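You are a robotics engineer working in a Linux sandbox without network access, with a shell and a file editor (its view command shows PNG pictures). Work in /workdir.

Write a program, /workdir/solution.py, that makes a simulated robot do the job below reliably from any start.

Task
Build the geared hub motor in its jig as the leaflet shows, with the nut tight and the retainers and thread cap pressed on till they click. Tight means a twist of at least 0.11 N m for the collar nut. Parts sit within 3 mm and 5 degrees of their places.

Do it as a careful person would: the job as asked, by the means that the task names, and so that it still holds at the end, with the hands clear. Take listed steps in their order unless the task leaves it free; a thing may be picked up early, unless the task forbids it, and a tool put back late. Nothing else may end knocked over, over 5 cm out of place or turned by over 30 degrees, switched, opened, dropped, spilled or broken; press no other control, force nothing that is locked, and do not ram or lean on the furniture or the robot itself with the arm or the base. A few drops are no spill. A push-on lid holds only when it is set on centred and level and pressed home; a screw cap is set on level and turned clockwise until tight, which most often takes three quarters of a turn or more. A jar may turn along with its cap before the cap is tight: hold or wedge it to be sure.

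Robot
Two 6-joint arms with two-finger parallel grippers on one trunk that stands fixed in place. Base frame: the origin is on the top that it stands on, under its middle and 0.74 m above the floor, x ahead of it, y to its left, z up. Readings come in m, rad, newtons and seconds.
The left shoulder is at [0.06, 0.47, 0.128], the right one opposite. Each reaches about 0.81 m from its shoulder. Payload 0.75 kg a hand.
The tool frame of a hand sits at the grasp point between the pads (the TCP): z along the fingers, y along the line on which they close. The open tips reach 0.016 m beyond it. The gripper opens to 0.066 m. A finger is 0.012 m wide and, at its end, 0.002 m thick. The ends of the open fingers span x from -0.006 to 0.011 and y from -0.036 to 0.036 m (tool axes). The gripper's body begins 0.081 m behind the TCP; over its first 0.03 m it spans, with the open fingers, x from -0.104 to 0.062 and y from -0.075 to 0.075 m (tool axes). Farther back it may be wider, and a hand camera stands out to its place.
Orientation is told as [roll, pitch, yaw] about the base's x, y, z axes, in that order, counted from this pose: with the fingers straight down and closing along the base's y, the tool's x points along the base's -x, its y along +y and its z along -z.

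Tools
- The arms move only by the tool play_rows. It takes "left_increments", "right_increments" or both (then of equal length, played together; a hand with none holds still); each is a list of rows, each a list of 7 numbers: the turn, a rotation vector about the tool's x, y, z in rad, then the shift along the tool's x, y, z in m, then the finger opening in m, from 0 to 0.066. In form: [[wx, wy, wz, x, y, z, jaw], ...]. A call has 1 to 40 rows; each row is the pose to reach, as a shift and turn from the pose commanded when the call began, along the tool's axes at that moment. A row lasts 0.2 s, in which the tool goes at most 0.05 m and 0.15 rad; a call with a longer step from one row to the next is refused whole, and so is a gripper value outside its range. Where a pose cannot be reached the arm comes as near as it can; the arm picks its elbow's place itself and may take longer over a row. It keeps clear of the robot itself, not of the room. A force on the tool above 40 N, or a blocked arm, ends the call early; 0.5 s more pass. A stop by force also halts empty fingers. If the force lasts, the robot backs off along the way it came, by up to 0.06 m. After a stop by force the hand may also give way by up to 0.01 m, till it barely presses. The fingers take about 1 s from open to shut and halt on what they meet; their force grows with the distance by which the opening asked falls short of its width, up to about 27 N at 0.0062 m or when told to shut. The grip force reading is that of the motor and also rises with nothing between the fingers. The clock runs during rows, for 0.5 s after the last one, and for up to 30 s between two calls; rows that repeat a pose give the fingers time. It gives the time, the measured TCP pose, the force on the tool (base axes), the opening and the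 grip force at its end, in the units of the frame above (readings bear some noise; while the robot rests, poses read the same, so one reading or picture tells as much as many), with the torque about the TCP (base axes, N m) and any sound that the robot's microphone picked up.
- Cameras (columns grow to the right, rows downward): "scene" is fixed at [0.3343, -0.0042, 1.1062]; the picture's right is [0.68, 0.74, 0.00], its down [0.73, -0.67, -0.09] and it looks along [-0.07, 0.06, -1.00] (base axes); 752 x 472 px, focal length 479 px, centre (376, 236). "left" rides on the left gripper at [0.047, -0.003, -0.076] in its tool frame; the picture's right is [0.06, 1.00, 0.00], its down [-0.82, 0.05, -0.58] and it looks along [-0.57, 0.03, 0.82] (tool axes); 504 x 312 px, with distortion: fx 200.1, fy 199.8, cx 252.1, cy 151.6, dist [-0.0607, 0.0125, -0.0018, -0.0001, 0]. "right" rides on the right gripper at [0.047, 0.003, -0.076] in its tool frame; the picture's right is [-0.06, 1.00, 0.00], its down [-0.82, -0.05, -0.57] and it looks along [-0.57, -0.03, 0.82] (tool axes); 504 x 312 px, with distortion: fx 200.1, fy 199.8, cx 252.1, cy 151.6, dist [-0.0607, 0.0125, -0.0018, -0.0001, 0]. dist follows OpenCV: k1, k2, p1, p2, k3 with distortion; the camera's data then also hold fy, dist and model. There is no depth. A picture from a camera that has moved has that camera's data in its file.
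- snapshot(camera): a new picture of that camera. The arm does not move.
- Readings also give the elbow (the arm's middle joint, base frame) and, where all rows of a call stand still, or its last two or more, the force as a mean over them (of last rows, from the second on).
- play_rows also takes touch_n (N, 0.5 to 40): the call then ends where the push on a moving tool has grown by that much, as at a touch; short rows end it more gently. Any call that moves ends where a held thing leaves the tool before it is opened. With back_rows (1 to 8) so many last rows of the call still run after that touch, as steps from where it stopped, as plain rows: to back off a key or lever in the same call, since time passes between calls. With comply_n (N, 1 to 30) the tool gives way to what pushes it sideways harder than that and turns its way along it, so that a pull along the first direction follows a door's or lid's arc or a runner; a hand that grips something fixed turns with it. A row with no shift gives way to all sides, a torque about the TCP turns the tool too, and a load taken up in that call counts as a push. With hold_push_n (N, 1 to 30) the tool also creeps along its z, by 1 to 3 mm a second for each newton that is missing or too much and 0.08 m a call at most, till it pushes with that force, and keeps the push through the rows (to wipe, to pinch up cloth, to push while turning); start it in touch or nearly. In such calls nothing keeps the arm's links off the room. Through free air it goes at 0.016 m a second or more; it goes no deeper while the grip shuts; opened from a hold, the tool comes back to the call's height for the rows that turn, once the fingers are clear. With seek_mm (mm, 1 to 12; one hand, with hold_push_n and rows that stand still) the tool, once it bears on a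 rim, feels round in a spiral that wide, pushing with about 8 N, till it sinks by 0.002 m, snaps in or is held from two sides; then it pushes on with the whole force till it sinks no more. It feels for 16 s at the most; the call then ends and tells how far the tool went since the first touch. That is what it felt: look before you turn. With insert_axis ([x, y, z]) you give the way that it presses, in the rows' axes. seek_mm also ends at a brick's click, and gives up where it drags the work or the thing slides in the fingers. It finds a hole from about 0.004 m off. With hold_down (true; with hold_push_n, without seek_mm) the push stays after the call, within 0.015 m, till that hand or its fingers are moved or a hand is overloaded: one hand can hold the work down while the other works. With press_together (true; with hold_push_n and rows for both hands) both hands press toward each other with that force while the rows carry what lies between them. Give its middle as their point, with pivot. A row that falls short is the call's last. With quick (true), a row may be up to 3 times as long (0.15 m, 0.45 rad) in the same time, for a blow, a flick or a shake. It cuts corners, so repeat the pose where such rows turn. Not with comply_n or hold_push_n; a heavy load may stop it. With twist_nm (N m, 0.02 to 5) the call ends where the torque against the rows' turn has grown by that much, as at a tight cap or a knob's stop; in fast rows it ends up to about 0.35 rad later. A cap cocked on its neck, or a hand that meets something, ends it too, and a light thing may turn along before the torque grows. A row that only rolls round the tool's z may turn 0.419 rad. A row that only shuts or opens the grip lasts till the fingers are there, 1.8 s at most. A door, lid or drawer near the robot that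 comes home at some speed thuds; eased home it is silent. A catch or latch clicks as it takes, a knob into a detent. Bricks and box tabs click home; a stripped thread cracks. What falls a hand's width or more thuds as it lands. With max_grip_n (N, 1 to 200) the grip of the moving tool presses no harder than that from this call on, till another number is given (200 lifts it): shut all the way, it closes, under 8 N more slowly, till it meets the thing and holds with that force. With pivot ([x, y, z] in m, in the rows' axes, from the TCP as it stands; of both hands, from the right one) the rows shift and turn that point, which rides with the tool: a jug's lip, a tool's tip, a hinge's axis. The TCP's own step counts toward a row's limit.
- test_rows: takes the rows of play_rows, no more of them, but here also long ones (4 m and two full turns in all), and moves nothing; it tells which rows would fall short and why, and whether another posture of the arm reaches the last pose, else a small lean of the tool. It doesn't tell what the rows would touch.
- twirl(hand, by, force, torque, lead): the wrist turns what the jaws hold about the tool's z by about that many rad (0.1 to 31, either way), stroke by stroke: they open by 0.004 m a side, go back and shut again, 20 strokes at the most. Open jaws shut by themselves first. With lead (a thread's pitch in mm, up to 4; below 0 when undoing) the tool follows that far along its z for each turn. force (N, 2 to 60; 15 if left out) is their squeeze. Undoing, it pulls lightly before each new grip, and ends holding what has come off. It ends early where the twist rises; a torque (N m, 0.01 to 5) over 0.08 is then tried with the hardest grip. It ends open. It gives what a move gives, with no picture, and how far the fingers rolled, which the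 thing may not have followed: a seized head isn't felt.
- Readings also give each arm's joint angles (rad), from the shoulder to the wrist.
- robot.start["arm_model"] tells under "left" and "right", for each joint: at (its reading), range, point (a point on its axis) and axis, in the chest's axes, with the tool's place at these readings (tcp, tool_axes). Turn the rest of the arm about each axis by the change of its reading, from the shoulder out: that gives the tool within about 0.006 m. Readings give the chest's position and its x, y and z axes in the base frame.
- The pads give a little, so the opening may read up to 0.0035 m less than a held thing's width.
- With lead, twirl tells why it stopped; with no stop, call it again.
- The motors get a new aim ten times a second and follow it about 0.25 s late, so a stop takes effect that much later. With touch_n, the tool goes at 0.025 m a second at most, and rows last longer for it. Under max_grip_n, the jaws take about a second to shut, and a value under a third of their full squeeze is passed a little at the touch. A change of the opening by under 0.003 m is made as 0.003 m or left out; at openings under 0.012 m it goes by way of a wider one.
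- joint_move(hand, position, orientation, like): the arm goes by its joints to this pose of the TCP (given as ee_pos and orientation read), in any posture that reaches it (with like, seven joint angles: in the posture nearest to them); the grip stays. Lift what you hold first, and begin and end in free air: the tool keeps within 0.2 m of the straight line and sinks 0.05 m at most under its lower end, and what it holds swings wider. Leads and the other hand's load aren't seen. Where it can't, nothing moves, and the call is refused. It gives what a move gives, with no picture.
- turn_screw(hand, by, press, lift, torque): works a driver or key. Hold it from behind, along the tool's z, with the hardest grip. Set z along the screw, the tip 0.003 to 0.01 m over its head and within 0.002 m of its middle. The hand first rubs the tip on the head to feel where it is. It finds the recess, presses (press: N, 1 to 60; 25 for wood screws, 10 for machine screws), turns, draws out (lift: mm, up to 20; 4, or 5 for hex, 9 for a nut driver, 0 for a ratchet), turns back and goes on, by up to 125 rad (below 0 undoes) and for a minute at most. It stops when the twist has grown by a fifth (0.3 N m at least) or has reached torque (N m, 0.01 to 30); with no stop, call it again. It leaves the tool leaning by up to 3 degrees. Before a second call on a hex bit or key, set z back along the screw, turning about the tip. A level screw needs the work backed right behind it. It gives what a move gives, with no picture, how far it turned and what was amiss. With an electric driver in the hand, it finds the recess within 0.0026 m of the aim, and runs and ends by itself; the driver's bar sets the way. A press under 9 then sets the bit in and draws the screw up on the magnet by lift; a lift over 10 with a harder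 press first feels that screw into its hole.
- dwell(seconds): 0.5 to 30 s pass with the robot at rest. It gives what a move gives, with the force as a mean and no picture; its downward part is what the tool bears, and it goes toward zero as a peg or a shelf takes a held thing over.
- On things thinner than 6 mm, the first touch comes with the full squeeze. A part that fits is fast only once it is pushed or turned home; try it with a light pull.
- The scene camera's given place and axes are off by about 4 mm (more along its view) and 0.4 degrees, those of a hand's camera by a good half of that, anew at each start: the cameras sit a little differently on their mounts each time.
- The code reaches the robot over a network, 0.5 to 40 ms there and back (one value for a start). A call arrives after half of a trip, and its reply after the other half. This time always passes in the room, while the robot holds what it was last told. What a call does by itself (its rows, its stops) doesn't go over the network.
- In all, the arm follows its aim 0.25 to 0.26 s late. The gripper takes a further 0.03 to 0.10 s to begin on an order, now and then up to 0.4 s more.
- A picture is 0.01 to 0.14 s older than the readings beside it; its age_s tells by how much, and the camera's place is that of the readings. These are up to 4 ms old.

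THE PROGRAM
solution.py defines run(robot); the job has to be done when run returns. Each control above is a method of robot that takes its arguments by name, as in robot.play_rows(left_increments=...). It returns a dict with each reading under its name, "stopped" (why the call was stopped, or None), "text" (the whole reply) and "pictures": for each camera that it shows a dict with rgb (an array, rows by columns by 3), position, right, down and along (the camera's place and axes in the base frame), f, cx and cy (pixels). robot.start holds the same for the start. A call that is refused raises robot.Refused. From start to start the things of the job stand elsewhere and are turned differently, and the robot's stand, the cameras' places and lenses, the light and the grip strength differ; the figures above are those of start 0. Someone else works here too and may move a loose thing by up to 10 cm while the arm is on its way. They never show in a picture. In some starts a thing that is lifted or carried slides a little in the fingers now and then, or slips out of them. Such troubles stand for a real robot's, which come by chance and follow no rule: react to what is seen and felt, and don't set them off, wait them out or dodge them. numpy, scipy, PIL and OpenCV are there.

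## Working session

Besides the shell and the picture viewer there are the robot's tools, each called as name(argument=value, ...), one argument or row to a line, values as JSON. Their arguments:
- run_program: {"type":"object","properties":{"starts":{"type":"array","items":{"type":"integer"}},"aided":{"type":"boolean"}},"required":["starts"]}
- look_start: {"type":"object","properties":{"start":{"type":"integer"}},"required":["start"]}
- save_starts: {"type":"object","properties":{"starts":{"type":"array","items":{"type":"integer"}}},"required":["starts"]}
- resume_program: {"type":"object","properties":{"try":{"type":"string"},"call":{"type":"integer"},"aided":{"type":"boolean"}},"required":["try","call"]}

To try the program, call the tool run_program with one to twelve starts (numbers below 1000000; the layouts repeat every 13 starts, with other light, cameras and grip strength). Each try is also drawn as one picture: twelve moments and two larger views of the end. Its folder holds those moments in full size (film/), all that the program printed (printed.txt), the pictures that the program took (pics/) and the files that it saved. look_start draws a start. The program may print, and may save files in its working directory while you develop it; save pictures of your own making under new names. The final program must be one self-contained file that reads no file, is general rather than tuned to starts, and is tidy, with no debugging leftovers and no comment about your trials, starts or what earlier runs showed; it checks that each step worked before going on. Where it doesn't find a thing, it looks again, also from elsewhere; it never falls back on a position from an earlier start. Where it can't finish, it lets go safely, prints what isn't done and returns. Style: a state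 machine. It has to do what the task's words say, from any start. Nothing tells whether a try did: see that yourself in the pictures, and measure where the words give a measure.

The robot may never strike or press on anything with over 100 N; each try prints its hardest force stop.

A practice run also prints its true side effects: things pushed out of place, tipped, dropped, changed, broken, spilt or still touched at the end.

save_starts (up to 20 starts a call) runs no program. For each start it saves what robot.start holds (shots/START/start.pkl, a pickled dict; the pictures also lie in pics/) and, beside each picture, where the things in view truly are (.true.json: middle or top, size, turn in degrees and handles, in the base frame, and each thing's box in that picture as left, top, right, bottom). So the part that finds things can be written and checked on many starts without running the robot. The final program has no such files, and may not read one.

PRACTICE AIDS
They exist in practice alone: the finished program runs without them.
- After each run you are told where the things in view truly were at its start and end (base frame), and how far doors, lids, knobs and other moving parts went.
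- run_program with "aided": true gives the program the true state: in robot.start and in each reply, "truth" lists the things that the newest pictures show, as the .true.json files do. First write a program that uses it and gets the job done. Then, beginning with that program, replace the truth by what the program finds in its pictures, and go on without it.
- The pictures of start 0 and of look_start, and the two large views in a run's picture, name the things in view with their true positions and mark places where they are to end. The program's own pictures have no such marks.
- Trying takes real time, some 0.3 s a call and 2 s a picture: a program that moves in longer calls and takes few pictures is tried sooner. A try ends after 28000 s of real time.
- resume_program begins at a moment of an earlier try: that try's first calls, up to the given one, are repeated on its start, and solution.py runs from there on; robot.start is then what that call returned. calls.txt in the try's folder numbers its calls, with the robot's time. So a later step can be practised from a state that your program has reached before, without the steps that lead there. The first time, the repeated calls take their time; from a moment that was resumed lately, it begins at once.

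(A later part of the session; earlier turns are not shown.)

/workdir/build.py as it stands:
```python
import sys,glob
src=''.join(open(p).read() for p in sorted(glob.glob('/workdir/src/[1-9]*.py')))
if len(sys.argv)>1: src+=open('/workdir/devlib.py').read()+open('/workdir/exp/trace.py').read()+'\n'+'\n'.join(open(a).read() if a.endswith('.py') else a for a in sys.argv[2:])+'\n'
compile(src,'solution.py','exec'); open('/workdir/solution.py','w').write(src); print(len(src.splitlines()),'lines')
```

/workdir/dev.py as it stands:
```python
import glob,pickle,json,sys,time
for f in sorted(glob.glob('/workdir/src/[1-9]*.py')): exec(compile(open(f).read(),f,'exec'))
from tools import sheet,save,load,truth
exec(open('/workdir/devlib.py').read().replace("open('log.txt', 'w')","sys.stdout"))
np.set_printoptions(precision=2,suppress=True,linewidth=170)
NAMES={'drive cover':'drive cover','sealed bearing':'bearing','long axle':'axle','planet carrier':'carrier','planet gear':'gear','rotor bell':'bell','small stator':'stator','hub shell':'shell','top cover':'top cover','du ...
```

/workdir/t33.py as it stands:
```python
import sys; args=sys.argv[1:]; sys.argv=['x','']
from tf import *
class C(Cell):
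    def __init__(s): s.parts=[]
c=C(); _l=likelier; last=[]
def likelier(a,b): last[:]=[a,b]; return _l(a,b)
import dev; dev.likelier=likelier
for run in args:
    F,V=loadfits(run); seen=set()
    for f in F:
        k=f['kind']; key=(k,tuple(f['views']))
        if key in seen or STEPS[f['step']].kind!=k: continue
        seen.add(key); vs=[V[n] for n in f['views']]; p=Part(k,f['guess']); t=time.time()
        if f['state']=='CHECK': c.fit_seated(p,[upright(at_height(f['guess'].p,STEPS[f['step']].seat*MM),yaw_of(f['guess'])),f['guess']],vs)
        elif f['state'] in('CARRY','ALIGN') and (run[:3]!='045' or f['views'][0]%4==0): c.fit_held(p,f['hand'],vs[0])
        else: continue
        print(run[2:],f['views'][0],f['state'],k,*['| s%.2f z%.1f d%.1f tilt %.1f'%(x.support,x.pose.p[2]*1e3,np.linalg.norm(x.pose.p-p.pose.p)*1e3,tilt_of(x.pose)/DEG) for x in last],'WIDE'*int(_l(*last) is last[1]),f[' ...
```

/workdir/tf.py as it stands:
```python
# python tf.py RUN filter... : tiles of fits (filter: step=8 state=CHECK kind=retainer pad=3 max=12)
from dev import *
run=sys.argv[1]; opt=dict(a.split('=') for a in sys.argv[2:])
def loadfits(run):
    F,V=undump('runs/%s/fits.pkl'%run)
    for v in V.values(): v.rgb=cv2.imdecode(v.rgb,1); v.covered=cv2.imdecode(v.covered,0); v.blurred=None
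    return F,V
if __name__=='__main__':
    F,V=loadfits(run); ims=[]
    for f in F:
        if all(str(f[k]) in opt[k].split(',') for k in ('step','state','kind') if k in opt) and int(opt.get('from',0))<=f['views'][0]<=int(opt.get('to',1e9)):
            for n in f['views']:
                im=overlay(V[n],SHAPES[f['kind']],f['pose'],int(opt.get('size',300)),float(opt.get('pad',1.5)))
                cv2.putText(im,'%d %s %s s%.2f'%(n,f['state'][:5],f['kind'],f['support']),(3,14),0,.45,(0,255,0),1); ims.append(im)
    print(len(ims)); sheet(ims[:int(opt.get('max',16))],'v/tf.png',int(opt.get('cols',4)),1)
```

```bash
cd /workdir && wc -l src/* exp/trace.py build.py t30.py t33.py
```

```text
   173 src/10_geometry.py
   241 src/20_model.py
   175 src/30_edges.py
   104 src/35_shapes.py
   106 src/37_find.py
    81 src/40_space.py
   334 src/50_arm.py
   151 src/60_job.py
   233 src/70_cell.py
   205 src/80_plan.py
   428 src/90_machine.py
    98 exp/trace.py
     4 build.py
    29 t30.py
    17 t33.py
  2379 total
```

```bash
cd /workdir && cat src/10_geometry* src/20_model* 
```

```text
import copy
import enum
import functools
import itertools
from dataclasses import dataclass

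import cv2
import numpy as np
from scipy.spatial.transform import Rotation

MM = 1e-3
DEG = np.pi / 180
UP = np.array([0.0, 0.0, 1.0])
HANDS = ("left", "right")
JOINTS = [0, 1, 3, 4, 5, 6]
FINGERS_DOWN = np.diag([-1.0, 1.0, -1.0])


# ---------------------------------------------------------------- geometry

def turn(vector):
    """Rotation matrix of a rotation vector."""
    return cv2.Rodrigues(np.asarray(vector, float).reshape(3, 1))[0]


def turn_of(matrix):
    """Rotation vector of a rotation matrix."""
    return Rotation.from_matrix(matrix).as_rotvec()


def unit(vector):
    return vector / np.linalg.norm(vector, axis=-1, keepdims=True)


def wrap(angle, period=2 * np.pi):
    return (angle + period / 2) % period - period / 2


def angle_about(axis, a, b):
    """The turn about an axis that takes direction a towards direction b."""
    return np.arctan2(np.linalg.det([axis, a, b]), a @ b - (axis @ a) * (axis @ b))


def heading(angle):
    return np.array([np.cos(angle), np.sin(angle), 0.0])


def at_height(point, z):
    return np.array([point[0], point[1], z])


def attitude(azimuth, lean=0.0, roll=0.0):
    """Tool axes with the camera facing azimuth; a positive lean tips the fingers that way."""
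    return turn(UP * azimuth) @ turn([roll, 0, 0]) @ turn([0, -lean, 0]) @ FINGERS_DOWN


def azimuth_of(pose):
    return np.arctan2(pose.R[1, 1], pose.R[0, 1]) - np.pi / 2


def yaw_of(pose):
    return np.arctan2(pose.R[1, 0], pose.R[0, 0])


def tilt_of(pose):
    return np.arccos(np.clip(pose.R[2, 2], -1, 1))


def upright(point, yaw=0.0):
    return Pose(point, turn(UP * yaw))


def raised(pose, by):
    return pose.moved(UP * by)


class Pose:
    """A rigid frame: origin p, axes in the columns of R."""

    def __init__(self, p=(0, 0, 0), R=None):
        self.p = np.array(p, float)
        self.R = np.eye(3) if R is None else np.array(R, float)

    def __matmul__(self, other):
        return Pose(self.p + self.R @ other.p, self.R @ other.R)

    def inverse(self):
        return Pose(-self.R.T @ self.p, self.R.T)

    def apply(self, points):
        return np.asarray(points) @ self.R.T + self.p

    def local(self, points):
        return (np.asarray(points) - self.p) @ self.R

    def moved(self, step):
        """Shifted by step[:3] and turned about its origin by step[3:], in the outer axes."""
        return Pose(self.p + step[:3], turn(step[3:6]) @ self.R if len(step) > 3 else self.R)

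    def minus(self, other):
        """The step that takes the other pose to this one."""
        return np.r_[self.p - other.p, turn_of(self.R @ other.R.T)]


def slopes(function, size, step=1e-5):
    """Value and Jacobian of a vector function at zero."""
    value = function(np.zeros(size))
    return value, np.stack([(function(e * step) - value) / step for e in np.eye(size)], -1)


class View:
    """A picture with its lens and the camera's pose (axes: right, down, along)."""

    def __init__(self, picture):
        self.rgb = np.ascontiguousarray(picture["rgb"])
        self.focal = np.array([picture["f"], picture.get("fy", picture["f"])])
        self.centre = np.array([picture["cx"], picture["cy"]])
        self.dist = np.array(picture.get("dist", np.zeros(5)), float)
        left, _, right = np.linalg.svd(np.array([picture[k] for k in ("right", "down", "along")]).T)
        self.read = Pose(picture["position"], left @ right)
        self.pose = self.read
        self.blurred = None
        self.covered = np.zeros(self.rgb.shape[:2], np.uint8)

    def smooth(self):
        if self.blurred is None:
            self.blurred = cv2.GaussianBlur(self.rgb.astype(np.float32), (0, 0), 0.6)
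        return self.blurred

    def gradient(self):
        return np.dstack([cv2.Sobel(self.smooth(), -1, *order, scale=1 / 8) for order in ((1, 0), (0, 1))])

    def bend(self, x, y):
        k1, k2, p1, p2, k3 = self.dist.tolist()
        r2 = np.minimum(x * x + y * y, 3.0)
        gain = 1 + r2 * (k1 + r2 * (k2 + r2 * k3))
        return (x * gain + 2 * p1 * x * y + p2 * (r2 + 2 * x * x),
                y * gain + p1 * (r2 + 2 * y * y) + 2 * p2 * x * y)

    def pixels(self, points):
        local = self.pose.local(points)
        depth = np.maximum(local[..., 2], 1e-4)
        return np.stack(self.bend(local[..., 0] / depth, local[..., 1] / depth), -1) * self.focal + self.centre

    def rays(self, pixels):
        """Directions of pixels in the camera's own axes, with unit depth."""
        seen = (np.asarray(pixels, float) - self.centre) / self.focal
        flat = seen.copy()
        for _ in range(10):
            flat += seen - np.stack(self.bend(flat[..., 0], flat[..., 1]), -1)
        return np.concatenate([flat, np.ones_like(flat[..., :1])], -1)

    def on_level(self, pixels, z):
        rays = self.rays(pixels) @ self.pose.R.T
        return self.pose.p + rays * ((z - self.pose.p[2]) / rays[..., 2:])

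    def sees(self, points, margin=3):
        """Which of the points lie in the picture and clear of the fingers."""
        pixels = np.rint(self.pixels(points)).astype(int)
        inside = np.clip(pixels, margin, np.array(self.covered.shape[::-1]) - 1 - margin)
        return (pixels == inside).all(-1) & (self.covered[inside[..., 1], inside[..., 0]] == 0)


def sample(image, pixels, mode=cv2.INTER_LINEAR):
    """Image values at an array of pixel positions."""
    grid = np.asarray(pixels, np.float32)
    flat = grid.reshape(-1, grid.shape[-2], 2)
    return cv2.remap(image, flat, None, mode).reshape(grid.shape[:-1] + image.shape[2:])


def level_grid(low, high, pitch, z):
    xs, ys = np.arange(low[0], high[0], pitch), np.arange(low[1], high[1], pitch)
    return np.stack(np.broadcast_arrays(xs[:, None], ys[None], z), -1)


# ---------------------------------------------------------------- arm model and self-calibration

CAMERA_ON_HAND = np.array([0.047, 0.0, -0.076])
LINK_MASSES = (0.8, 0.32, 0.4, 0.12, 0.55)
ERROR_SPREAD = np.r_[np.array([0.6, 0.6, 0.6, 3, 3, 4]) * DEG,   # joint offsets
                     np.array([0.08, 0.15, 0.3]) * DEG,          # bending per N m
                     [2 * MM] * 3, [0.3 * DEG] * 2,              # place of the arm's foot
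                     [1 * MM] * 2,                               # link lengths
                     [4 * MM] * 3, [0.3 * DEG] * 3]              # camera mount
READING_NOISE = np.r_[[0.2 * MM] * 3, [0.05 * DEG] * 3]
FEATURE_NOISE = 0.6 / 200
MAP_PITCH = 0.8 * MM
BENCH_LOW, BENCH_HIGH = np.array([-0.10, -0.56]), np.array([0.43, 0.56])


class ArmModel:
    """Kinematics of one arm, and the errors that lie between its readings and its true pose."""

    def __init__(self, start, hand):
        model = start["arm_model"][hand]
        chest = np.array(start["chest position"])
        left, _, right = np.linalg.svd(np.array(model["tool_axes"]).T)
        self.home = np.array(model["at"])[JOINTS]
        self.limits = np.array(model["range"])[JOINTS]
        self.points = np.array(model["point"])[JOINTS] + chest
        self.axes = unit(np.array(model["axis"])[JOINTS])
        self.tool = Pose(np.array(model["tcp"]) + chest, left @ right)
        self.mount = Pose(CAMERA_ON_HAND)
        self.fingers = Pose()
        self.forget()

    def forget(self):
        self.errors = np.zeros(len(ERROR_SPREAD))
        self.certainty = np.diag(ERROR_SPREAD ** -2.0)

    def chain(self, q):
        """Tool pose, joint points and joint axes."""
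        frame, points, axes = Pose(), [], []
        for point, axis, angle in zip(self.points, self.axes, q - self.home):
            points.append(frame.apply(point))
            axes.append(frame.R @ axis)
            R = turn(axis * angle)
            frame = frame @ Pose(point - R @ point, R)
        return frame @ self.tool, np.array(points), np.array(axes)

    def forward(self, q):
        return self.chain(q)[0]

    def jacobian(self, q, point=None):
        tool, points, axes = self.chain(q)
        return np.vstack([np.cross(axes, (tool.p if point is None else point) - points).T, axes.T])

    def solve(self, goal, q, forward=None):
        """Joint angles near q that give the goal, and the distance that remains."""
        q = np.array(q, float)
        for _ in range(50):
            gap = goal.minus((forward or self.forward)(q))
            if np.abs(gap).max() < 2e-6:
                break
            J = self.jacobian(q)
            step = np.linalg.solve(J.T @ J + 1e-6 * np.eye(6), J.T @ gap)
            q += step * min(1.0, 0.3 / np.abs(step).max())
        return q, np.abs(gap).max()

    def rough_joints(self, goal):
        """Joint angles for a true pose of the hand in closed form, and the places of the elbow and the wrist."""
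        shoulder, axes = self.points[1], self.axes
        upper, fore = self.points[2] - shoulder, self.points[4] - self.points[2]
        span = goal.apply(self.tool.local(self.points[4])) - shoulder
        bend = np.arccos(np.clip((span @ span - upper @ upper - fore @ fore) / 2 / np.sqrt(upper @ upper * (fore @ fore)), -1, 1))
        turns = np.zeros(6)
        turns[0] = angle_about(axes[0], upper + fore, span)
        before = angle_about(axes[2], upper, fore)
        turns[2] = np.sign(before) * bend - before
        waist, elbow = turn(axes[0] * turns[0]), turn(axes[2] * turns[2])
        turns[1] = angle_about(axes[1], upper + elbow @ fore, span @ waist)
        lifted = waist @ turn(axes[1] * turns[1])
        wrist = (lifted @ elbow).T @ goal.R @ self.tool.R.T
        before = angle_about(axes[4], axes[3], axes[5])
        turns[4] = np.sign(before) * np.arccos(np.clip(axes[3] @ wrist @ axes[5], -1, 1)) - before
        nod = turn(axes[4] * turns[4])
        turns[3] = angle_about(axes[3], nod @ axes[5], wrist @ axes[5])
        turns[5] = angle_about(axes[5], axes[4], wrist @ axes[4] @ turn(axes[3] * turns[3]) @ nod)
        return wrap(self.home + turns - self.errors[:6]), shoulder + lifted @ upper, shoulder + span

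    def weight_torques(self, q):
        """The torque that the arm's own weight puts on each joint."""
        tool, points, axes = self.chain(q)
        centres = np.vstack([(points[1:5] + points[2:6]) / 2, tool.apply([-0.012, 0, -0.09])])
        levers = np.triu(np.ones((6, 5)), -1)[..., None] * (centres - points[:, None]) * np.array(LINK_MASSES)[:, None]
        moments = 9.81 * levers.sum(1)
        return moments[:, 0] * axes[:, 1] - moments[:, 1] * axes[:, 0]

    def true_tool(self, q, errors=None):
        e = self.errors if errors is None else errors
        bent = q + e[:6]
        bent[[1, 2, 4]] += e[6:9] * self.weight_torques(q)[[1, 2, 4]]
        tool, points, _ = self.chain(bent)
        tool.p += e[14] * unit(points[2] - points[1]) + e[15] * unit(points[4] - points[2])
        tip = turn([e[12], e[13], 0])
        return Pose(points[0] - tip @ points[0] + e[9:12], tip) @ tool

    def true_camera(self, q, errors=None):
        e = self.errors if errors is None else errors
        return self.true_tool(q, e) @ self.mount.moved(e[16:22])

    def true_hand(self, q):
        """True pose of the grasp point between the finger pads."""
        return self.true_camera(q) @ self.fingers


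def bench_mask(rgb):
    """Pixels that show the green bench top."""
    red, green, blue = cv2.split(cv2.GaussianBlur(rgb, (0, 0), 1).astype(np.float32) + 1)
    mask = ((green > 1.1 * red) & (green > 1.03 * blue) & (green > 60)).astype(np.uint8)
    return cv2.erode(cv2.morphologyEx(mask, cv2.MORPH_CLOSE, np.ones((3, 3))), np.ones((7, 7)))


def bench_features(view):
    """Stains on the bench top: their rays in the view and their descriptors seen from above."""
    foot = view.pose.p[:2]
    reach = min(0.36, 2.0 * view.pose.p[2])
    low, high = np.maximum(foot - reach, BENCH_LOW), np.minimum(foot + reach, BENCH_HIGH)
    grid = level_grid(low, high, MAP_PITCH, 0.0).astype(np.float32)
    pixels = view.pixels(grid)
    shade = sample(np.log(view.rgb[..., 1].astype(np.float32) + 5), pixels, cv2.INTER_CUBIC)
    mask = sample(bench_mask(view.rgb), pixels, cv2.INTER_NEAREST)
    mask = (mask * (np.linalg.norm(grid[..., :2] - foot, axis=-1) < reach)).astype(np.float32)
    ground = cv2.GaussianBlur(shade * mask, (0, 0), 10) / (cv2.GaussianBlur(mask, (0, 0), 10) + 1e-4)
    image = np.clip(128 + 400 * cv2.GaussianBlur((shade - ground) * mask, (0, 0), 1.2), 0, 255).astype(np.uint8)
    sift = cv2.SIFT_create(contrastThreshold=0.02)
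    found = {k.pt: k for k in sift.detect(image, cv2.erode(mask.astype(np.uint8), np.ones((7, 7)))) if k.size < 18}
    keys = sorted(found.values(), key=lambda k: -k.response)[:350]
    if not keys:
        return np.zeros((0, 3)), np.zeros((0, 128), np.float32)
    for key in keys:
        key.angle = 0
    keys, descriptors = sift.compute(image, keys)
    flat = low + (np.array([k.pt[::-1] for k in keys]) - 0.25) * MAP_PITCH
    local = view.pose.local(np.c_[flat, np.zeros(len(flat))])
    return local / local[:, 2:], descriptors


def on_bench(pose, rays):
    rays = rays @ pose.R.T
    return pose.p - rays * (pose.p[2] / rays[:, 2:])


def match_features(a, b, radius):
    """Index pairs of the stains that two views share."""
    if min(len(a.stains), len(b.stains)) < 8:
        return [], []
    here, there = (on_bench(v.pose, v.stains)[:, :2] for v in (a, b))
    unlike = (a.looks ** 2).sum(1)[:, None] + (b.looks ** 2).sum(1) - 2 * a.looks @ b.looks.T
    unlike[np.linalg.norm(here[:, None] - there, axis=-1) > radius] = np.inf
    best = unlike.argmin(1)
    i = np.flatnonzero((unlike.argmin(0)[best] == np.arange(len(best))) & (unlike.min(1) < 230 ** 2))
    if len(i) < 9:
        return [], []
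    _, inliers = cv2.findHomography(here[i] / MM, there[best[i]] / MM, cv2.RANSAC, 1.2)
    i = i[inliers[:, 0] > 0] if inliers is not None and inliers.sum() >= 9 else i[:0]
    return i, best[i]


class BenchMap:
    """The bench top's stains; views that share them give true camera poses and the arms' errors."""

    def __init__(self, models):
        self.models = models
        self.views = []

    def calibrate(self, views):
        """Adjust all survey views and both arm models together."""
        for model in self.models.values():
            model.forget()
        for radius in (0.06, 0.004):
            for view in views:
                view.stains, view.looks = bench_features(view)
            links = [(a, b, *match_features(a, b, radius)) for n, a in enumerate(views) for b in views[:n]]
            links = [link for link in links if len(link[2])]
            result = self.adjust(views, links, (8, 8, 4, 2, 1, 1, 1), keep=radius < 0.01)
        self.views = list(views)
        return result

    def locate(self, view):
        """Refine a new view's pose on the map, and the model of its arm with it."""
        view.stains, view.looks = bench_features(view)
        links = [(old, view, *match_features(old, view, 0.006)) for old in self.views]
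        links = sorted((link for link in links if len(link[2])), key=lambda link: -len(link[2]))[:4]
        return self.adjust([view], links, (3, 1, 1), keep=True) if links else (0, 0.0)

    def adjust(self, views, links, scales, keep):
        hands = sorted({view.hand for view in views})
        count = len(ERROR_SPREAD)
        slots = {id(view): np.arange(6) + 6 * n for n, view in enumerate(views)}
        slots.update({hand: np.arange(count) + 6 * len(views) + count * n for n, hand in enumerate(hands)})
        size = 6 * len(views) + count * len(hands)
        errors = {hand: self.models[hand].errors.copy() for hand in hands}
        misses = np.zeros(0)
        for scale in scales:
            normal, pull, misses = np.zeros((size, size)), np.zeros(size), [np.zeros(0)]

            def add(index, J, value, weight):
                normal[np.ix_(index, index)] += J.T @ (J * weight[:, None])
                pull[index] -= J.T @ (weight * value)

            for hand in hands:
                model = self.models[hand]
                normal[np.ix_(slots[hand], slots[hand])] += model.certainty
                pull[slots[hand]] -= model.certainty @ (errors[hand] - model.errors)
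            for view in views:
                model, e = self.models[view.hand], errors[view.hand]
                gap, J = slopes(lambda d: view.pose.minus(model.true_camera(view.q, e + d)), count)
                add(np.r_[slots[id(view)], slots[view.hand]], np.c_[np.eye(6), J], gap, READING_NOISE ** -2.0)
            for a, b, i, j in links:
                def transfer(d):
                    seen = b.pose.moved(d[6:]).local(on_bench(a.pose.moved(d[:6]), a.stains[i]))
                    return (seen[:, :2] / seen[:, 2:] - b.stains[j, :2]).ravel()

                gap, J = slopes(transfer, 12)
                miss = np.linalg.norm(gap.reshape(-1, 2), axis=1) / FEATURE_NOISE
                weight = np.repeat(FEATURE_NOISE ** -2 / (1 + (miss / scale) ** 2), 2)
                misses.append(miss)
                if id(a) in slots:
                    add(np.r_[slots[id(a)], slots[id(b)]], J, gap, weight)
                else:
                    add(slots[id(b)], J[:, 6:], gap, weight)
            step = np.linalg.solve(normal, pull)
            for view in views:
                view.pose = view.pose.moved(step[slots[id(view)]])
            for hand in hands:
                errors[hand] += step[slots[hand]]
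        if keep:
            spread = np.linalg.inv(normal)
            for hand in hands:
                self.models[hand].errors = errors[hand]
                self.models[hand].certainty = np.linalg.inv(spread[np.ix_(slots[hand], slots[hand])])
        misses = np.concatenate(misses)
        return len(misses), np.median(misses) if len(misses) else 0.0
```

```bash
cd /workdir && cat src/30_edges* src/35_shapes*
```

```text
# ---------------------------------------------------------------- fitting outlines to pictures

EDGE_STEP = 0.25
EDGE_NOISE = 0.35


class Outline:
    """Points on a body's edges, their tangents, and the change of colour towards the tangent's right."""

    def __init__(self, points, tangents, contrasts):
        self.points = np.asarray(points, float)
        self.tangents = np.broadcast_to(tangents, self.points.shape)
        self.contrasts = np.broadcast_to(contrasts, self.points.shape)

    def only(self, keep):
        return Outline(self.points[keep], self.tangents[keep], self.contrasts[keep])

    @staticmethod
    def join(outlines):
        return Outline(*(np.vstack([getattr(o, name) for o in outlines])
                         for name in ("points", "tangents", "contrasts")))

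    def project(self, view, pose):
        """Pixels and unit normals in a view."""
        pixels = view.pixels(pose.apply(self.points))
        along = unit(view.pixels(pose.apply(self.points + 1e-5 * self.tangents)) - pixels + 1e-12)
        return pixels, np.c_[-along[:, 1], along[:, 0]]


def segment(start, end, count, contrast):
    start, end = np.asarray(start, float), np.asarray(end, float)
    return Outline(np.linspace(start, end, count), unit(end - start), contrast)


def expected_part(change, contrasts):
    """How much of a change of colour is the expected one; no contrast means that any will do."""
    return np.where(contrasts.any(-1), (change * contrasts).sum(-1), np.linalg.norm(change, axis=-1) / 3 ** 0.5)


def edge_strengths(view, pixels, normals, contrasts, reach):
    """Offsets along the normals and the strength of the expected edge at each."""
    offsets = np.arange(-reach - 0.75, reach + 0.76, EDGE_STEP)
    lines = pixels[:, None] + offsets[:, None] * normals[:, None]
    aside = 0.8 * np.c_[normals[:, 1], -normals[:, 0]][:, None]
    colours = sum(sample(view.smooth(), lines + k * aside, cv2.INTER_CUBIC) for k in (-1, 0, 1)) / 3
    return offsets[2:-2], expected_part(colours[:, 4:] - colours[:, :-4], contrasts[:, None])


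def find_edges(view, pixels, normals, contrasts, reach):
    """The best edge near each pixel and a weight for it."""
    offsets, strength = edge_strengths(view, pixels, normals, contrasts, reach)
    middle = strength[:, 1:-1]
    peaks = (middle >= strength[:, :-2]) & (middle > strength[:, 2:])
    merit = peaks * np.maximum(middle, 0) * np.exp(-0.7 * (offsets[1:-1] / reach) ** 2)
    rows, best = np.arange(len(pixels)), merit.argmax(1) + 1
    before, peak, after = (strength[rows, best + k] for k in (-1, 0, 1))
    shift = offsets[best] + EDGE_STEP * np.clip(0.5 * (before - after) / (before - 2 * peak + after - 1e-9), -1, 1)
    weight = (merit.max(1) > 0) * np.clip((peak - 3) / 9, 0, 1)
    return pixels + shift[:, None] * normals, weight


class Fit:
    """A body's pose fitted to edges. The columns of freedom are its likely steps away from the guess."""

    def __init__(self, views, outline_of, guess, freedom, reaches=(3, 2, 1.5, 1.5), start=0.0):
        amounts = np.zeros(freedom.shape[1]) + start
        self.support, self.count = 0.0, 0
        for reach in reaches:
            pose = guess.moved(freedom @ amounts)
            seen = []
            for view in views:
                outline = outline_of(view, pose)
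                if len(outline.points):
                    pixels, normals = outline.project(view, pose)
                    seen.append((view, outline.points, normals,
                                 *find_edges(view, pixels, normals, outline.contrasts, reach)))
            if not seen:
                break
            weight = np.concatenate([entry[4] for entry in seen])

            def misses(step):
                trial = guess.moved(freedom @ (amounts + step))
                return np.concatenate([((view.pixels(trial.apply(points)) - found) * normals).sum(1)
                                       for view, points, normals, found, _ in seen])

            miss, J = slopes(misses, len(amounts), 1e-3)
            step = np.zeros(len(amounts))
            for scale in np.geomspace(reach, 0.3 * reach, 5):
                trust = weight / (1 + ((miss + J @ step) / scale) ** 2) ** 2 / EDGE_NOISE ** 2 / 4
                normal = J.T @ (J * trust[:, None]) + np.eye(len(amounts))
                step = -np.linalg.solve(normal, J.T @ (trust * miss) + amounts)
            amounts = amounts + step
            self.count = len(miss)
            self.support = np.mean(weight * (np.abs(miss + J @ step) < 0.6))
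        self.pose = guess.moved(freedom @ amounts)
        self.merit = self.support - 0.006 * amounts @ amounts


def edge_merits(views, outline_of, guess, steps):
    """For each step away from the guess, how well the outline then lies on edges."""
    turns = Rotation.from_rotvec(steps[:, 3:]).as_matrix() @ guess.R
    merits = [np.zeros((len(steps), 1))]
    for view in views:
        outline = outline_of(view, guess)
        outline = outline.only(slice(None, None, len(outline.points) // 120 + 1))
        if len(outline.points):
            pixels, ahead = (view.pixels(points @ turns.transpose(0, 2, 1) + (guess.p + steps[:, None, :3]))
                             for points in (outline.points, outline.points + 1e-4 * outline.tangents))
            along, slope = unit(ahead - pixels + 1e-12), sample(view.gradient(), pixels)
            change = slope[..., 3:] * along[..., :1] - slope[..., :3] * along[..., 1:]
            merits.append(np.tanh(expected_part(change, outline.contrasts) / 10))
    return np.hstack(merits).mean(1)


def best_fit(views, outline_of, guesses, freedom, tries=600):
    """The best of the fits that begin at the most promising ones of many poses round the guesses."""
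    amounts = np.random.default_rng(0).normal(0, 1.2, (tries, freedom.shape[1])) * (np.arange(tries) > 0)[:, None]
    merits = np.array([edge_merits(views, outline_of, guess, amounts @ freedom.T) for guess in guesses])
    merits -= 0.006 * (amounts ** 2).sum(1)
    fits = []
    for _ in range(4):
        n, best = np.unravel_index(merits.argmax(), merits.shape)
        fits.append(Fit(views, outline_of, guesses[n], freedom, (2.5, 1.5, 1.5), amounts[best]))
        merits[n, np.linalg.norm(amounts - amounts[best], axis=1) < 0.5] = -np.inf
    return max(fits, key=lambda fit: fit.merit)


def freedom(shift, twist=(0, 0, 0), axes=np.eye(3), lever=(0, 0, 0)):
    """Likely shifts along and turns about the given axes, as steps of a pose that lies a lever off the pivot."""
    steps = np.kron(np.eye(2), axes) * np.r_[shift, twist]
    steps[:3] += np.cross(steps[3:].T, lever).T
    return steps[:, steps.any(0)]


FINGER_EDGES = np.array([[[14.22, 12.04, -8], [9.89, 3.34, 13]],
                         [[7, 0, 15.9], [1.5, 0, 15.7]],
                         [[-1.34, 0.23, 13], [-13.44, 3.57, -20]]]) * MM


FINGER_BLOCKS = np.array([[[9.3, 0, 16], [9.3, 2.2, 16], [0, 0, 16], [0, 2.2, 16],
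                           [20, 5, -40], [20, 24, -40], [-22, 5, -42], [-22, 24, -42]],
                          [[24, 6, -37], [24, 25, -37], [27, 7, -50], [27, 26, -50],
                           [18, 7, -68], [18, 27, -68], [-24, 6, -56], [-24, 26, -56]]]) * MM


def cover_fingers(view, hand, width):
    """Mark the pixels that the fingers hide."""
    for block in FINGER_BLOCKS:
        for side in (-1, 1):
            corners = (block + [0, width / 2, 0]) * [1, side, 1]
            points = np.linspace(corners[:, None], corners, 8).reshape(-1, 3)
            pixels = np.clip(view.pixels(hand.apply(points)), -900, 1400)
            cv2.fillConvexPoly(view.covered, cv2.convexHull(np.int32(np.rint(pixels))), 1)
    view.covered = cv2.dilate(view.covered, np.ones((5, 5), np.uint8))


def finger_outline(width):
    edges = []
    for side in (-1, 1):
        for ends, count in zip(FINGER_EDGES, (20, 8, 24)):
            start, end = ((ends + [0, width / 2, 0]) * [1, side, 1])[::side]
            edges.append(segment(start, end, count, [0, 1, 0]))
    return Outline.join(edges)


def find_fingers(views, mount, width):
    """The hand's pose in its camera's axes, from the open fingers' outline in the mean of some views."""
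    mean = copy.copy(views[0])
    mean.rgb, mean.blurred = np.mean([view.rgb for view in views], 0), None
    mean.pose = Pose(CAMERA_ON_HAND + [0, mount.p[1], 0], mount.R)
    outline = finger_outline(width)
    fit = Fit([mean], lambda view, pose: outline, Pose(), freedom([3 * MM] * 3, [0.3 * DEG] * 3), (14, 7, 3, 1.5, 1.5))
    return mean.pose.inverse() @ fit.pose, fit.support


# ---------------------------------------------------------------- the parts' shapes (mm, from the middle of the underside)

ANY = np.zeros(3)
LIGHT = np.array([1, 1, 1]) / 3
PALE = np.array([0.6, 0, 0.4])
RED = np.array([0.7, -0.5, -0.2])
YELLOW = np.array([0.6, 0.1, -0.7])
BLUE = np.array([-0.2, -0.5, 0.7])


def circle(radius, z, inside, centre=(0, 0)):
    """A level circle; inside is the colour that grows across it towards its middle."""
    angles = np.linspace(0, 2 * np.pi, 8 if radius < 2 else 24 if radius < 6.5 else 48 if radius < 25 else 90, endpoint=False)
    out = np.c_[np.cos(angles), np.sin(angles), 0 * angles]
    return Outline((radius * out + [*centre, z]) * MM, np.cross(UP, out), -inside)


def polygon(sides, across, z, inside):
    """A level regular polygon with one flat facing y."""
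    corners = [heading((2 * n - 1) * np.pi / sides + np.pi / 2) * across / 2 / np.cos(np.pi / sides) + UP * z
               for n in range(sides + 1)]
    return Outline.join([segment((0.85 * a + 0.15 * b) * MM, (0.15 * a + 0.85 * b) * MM, 7 + int(across / 10), -inside)
                         for a, b in zip(corners, corners[1:])])


class Shape:
    """Tubes (bore, radius, bottom, top) that make up a body, its edges, and flanks that show as a silhouette."""

    def __init__(self, tubes, edges, flanks=()):
        self.tubes = np.array(tubes, float) * MM
        self.edges, self.flanks = Outline.join(edges), flanks
        self.radius, self.height = self.tubes[:, 1].max(), self.tubes[:, 3].max()

    def hides(self, points, eye):
        """Which of the points lie behind the body; all in the body's own axes."""
        bore, radius, bottom, top = (self.tubes + np.array([1, -1, 1, -1]) * 0.2 * MM).T[..., None]
        way = unit(eye - points) + 1e-9
        first, last = np.maximum(np.sort([(z - points[:, 2]) / way[:, 2] for z in (bottom, top)], 0), 0.7 * MM)
        nearest = np.clip(-(points * way)[:, :2].sum(1) / (way[:, :2] ** 2).sum(1), first, last)
        r = np.linalg.norm(points[:, :2] + np.array([nearest, first, last])[..., None] * way[:, :2], axis=-1)
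        return ((last > first) & (r[0] < radius) & (r.max(0) > bore)).any(0)

    def outline(self, view, pose):
        eye = pose.local(view.pose.p)
        pieces = [self.edges]
        for radius, bottom, top, inside, *centre in self.flanks:
            middle = np.array([*(centre or (0, 0)), 0]) * MM
            gap = (eye - middle)[:2]
            if np.linalg.norm(gap) > 2 * radius * MM:
                for side in (-1, 1):
                    foot = middle + radius * MM * heading(
                        np.arctan2(gap[1], gap[0]) + side * np.arccos(radius * MM / np.linalg.norm(gap)))
                    ends = [foot + UP * bottom * MM, foot + UP * top * MM][::side]
                    pieces.append(segment(*ends, int(np.clip((top - bottom) / 1.5, 4, 30)), -inside))
        outline = Outline.join(pieces)
        outline = outline.only(view.sees(pose.apply(outline.points)))
        return outline.only(~self.hides(outline.points, eye))


PIN_CIRCLE, PIN_TOP = 30.0, 29.0
PINS = [PIN_CIRCLE * heading(n * 120 * DEG)[:2] for n in range(3)]

SHAPES = {
    "jig": Shape([(48, 65.4, 32, 40), (57.4, 65.4, 40, 44), (0, 13.5, 8, 38)],
                 [circle(48, 39.9, -YELLOW), circle(48, 32, -YELLOW), circle(65.4, 43.6, YELLOW), circle(65.4, 32.2, YELLOW),
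                  polygon(4, 27.8, 38.3, LIGHT), polygon(4, 14.7, 38.3, -LIGHT), polygon(4, 151, 7, -LIGHT)]),
    "drive cover": Shape([(9, 57, 0, 5), (9, 50.8, 5, 9.8), (16.1, 20.5, 9.8, 18)],
                         [circle(56.8, 4.8, PALE), circle(9.1, 9.8, -PALE), circle(20.6, 17.8, ANY)]),
    "bearing": Shape([(6.2, 16, 0, 10)],
                     [circle(9.3, 9.8, -RED), circle(12.9, 9.8, RED), circle(15.3, 9.8, PALE)]),
    "axle": Shape([(0, 6, 0, 186), (0, 8.5, 48, 51)],
                  [circle(8.4, 50.7, -LIGHT), circle(8.4, 48.3, -LIGHT), circle(4.4, 186, ANY)],
                  [(5.9, 30, 45, ANY), (5.9, 55, 105, ANY), (5.9, 107, 157, ANY), (5.9, 160, 183, ANY)]),
    "carrier": Shape([(6.1, 42, 0, 10), (6.1, 8, 10, 38)],
                     [circle(42, 9.1, ANY), circle(18.9, 10, -LIGHT), circle(20.6, 10, LIGHT), circle(6.1, 37.8, -LIGHT)]
                     + [circle(3.7, PIN_TOP - 1, LIGHT, pin) for pin in PINS],
                     [(3.8, 13, 26, ANY, *pin) for pin in PINS]),
    "gear": Shape([(4, 17, 0, 12)],
                  [circle(7.1, 12, LIGHT), circle(9.4, 12, -LIGHT), circle(5.1, 12, -LIGHT), circle(17.4, 12, PALE)]),
    "retainer": Shape([(0, 7, 0, 9)],
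                      [circle(7.1, 8.3, RED), circle(6.6, 0.7, RED)], [(7, 1, 8, RED)]),
    "bell": Shape([(8.8, 45, 22, 26.5), (38.7, 45, 26.5, 51)],
                  [circle(44.8, 50.6, YELLOW), circle(8.8, 26.5, -YELLOW), circle(38.7, 26.5, YELLOW), circle(44.8, 22.3, YELLOW)]),
    "stator": Shape([(6.1, 37.5, 2, 20), (6.1, 13, 0, 38)],
                    [circle(12.3, 38, LIGHT), circle(6.5, 37.8, -LIGHT), circle(37.4, 20, -LIGHT), circle(37.4, 2, -LIGHT)]),
    "shell": Shape([(52, 57, 0, 91), (57, 67, 79, 82), (57, 67, 9, 12), (48.5, 52, 27, 42)],
                   [circle(66.85, 81, -LIGHT), circle(66.85, 10, -LIGHT), circle(56.8, 90.8, LIGHT), circle(52.2, 91, -LIGHT),
                    circle(51.5, 1.5, LIGHT), circle(48.4, 26.5, -LIGHT)]
                   + [circle(1.3, 82, LIGHT, 62 * heading(n * 20 * DEG)[:2]) for n in range(18)], [(57, 16, 74, -LIGHT)]),
    "top cover": Shape([(13.7, 57, 0, 6), (16, 21, 6, 16)],
                       [circle(56.8, 5.7, BLUE), circle(20.8, 15.8, ANY), circle(13.7, 5.8, -BLUE)]),
    "seal": Shape([(6, 18, 0, 9)],
                  [circle(17.9, 8.6, -LIGHT), circle(17.9, 0.3, -LIGHT), circle(6.2, 8.6, ANY)], [(18, 1, 8, -LIGHT)]),
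    "spacer": Shape([(6.2, 10, 0, 14)],
                    [circle(9.8, 13.8, YELLOW), circle(6.5, 13.6, -YELLOW)], [(10, 1, 12, YELLOW)]),
    "washer": Shape([(6.9, 15, 0, 4)],
                    [circle(14.8, 3.8, ANY), circle(7, 3.9, -LIGHT)]),
    "nut": Shape([(5.5, 12, 0, 2.5), (5.5, 10.5, 2.5, 13.5)],
                 [polygon(6, 20.6, 13.5, PALE), polygon(6, 10.8, 13.5, -PALE)]),
    "cap": Shape([(0, 9, 0, 14)],
                 [circle(8.9, 13.4, YELLOW), circle(8.9, 0.4, YELLOW)], [(9, 1, 13, YELLOW)]),
}
```

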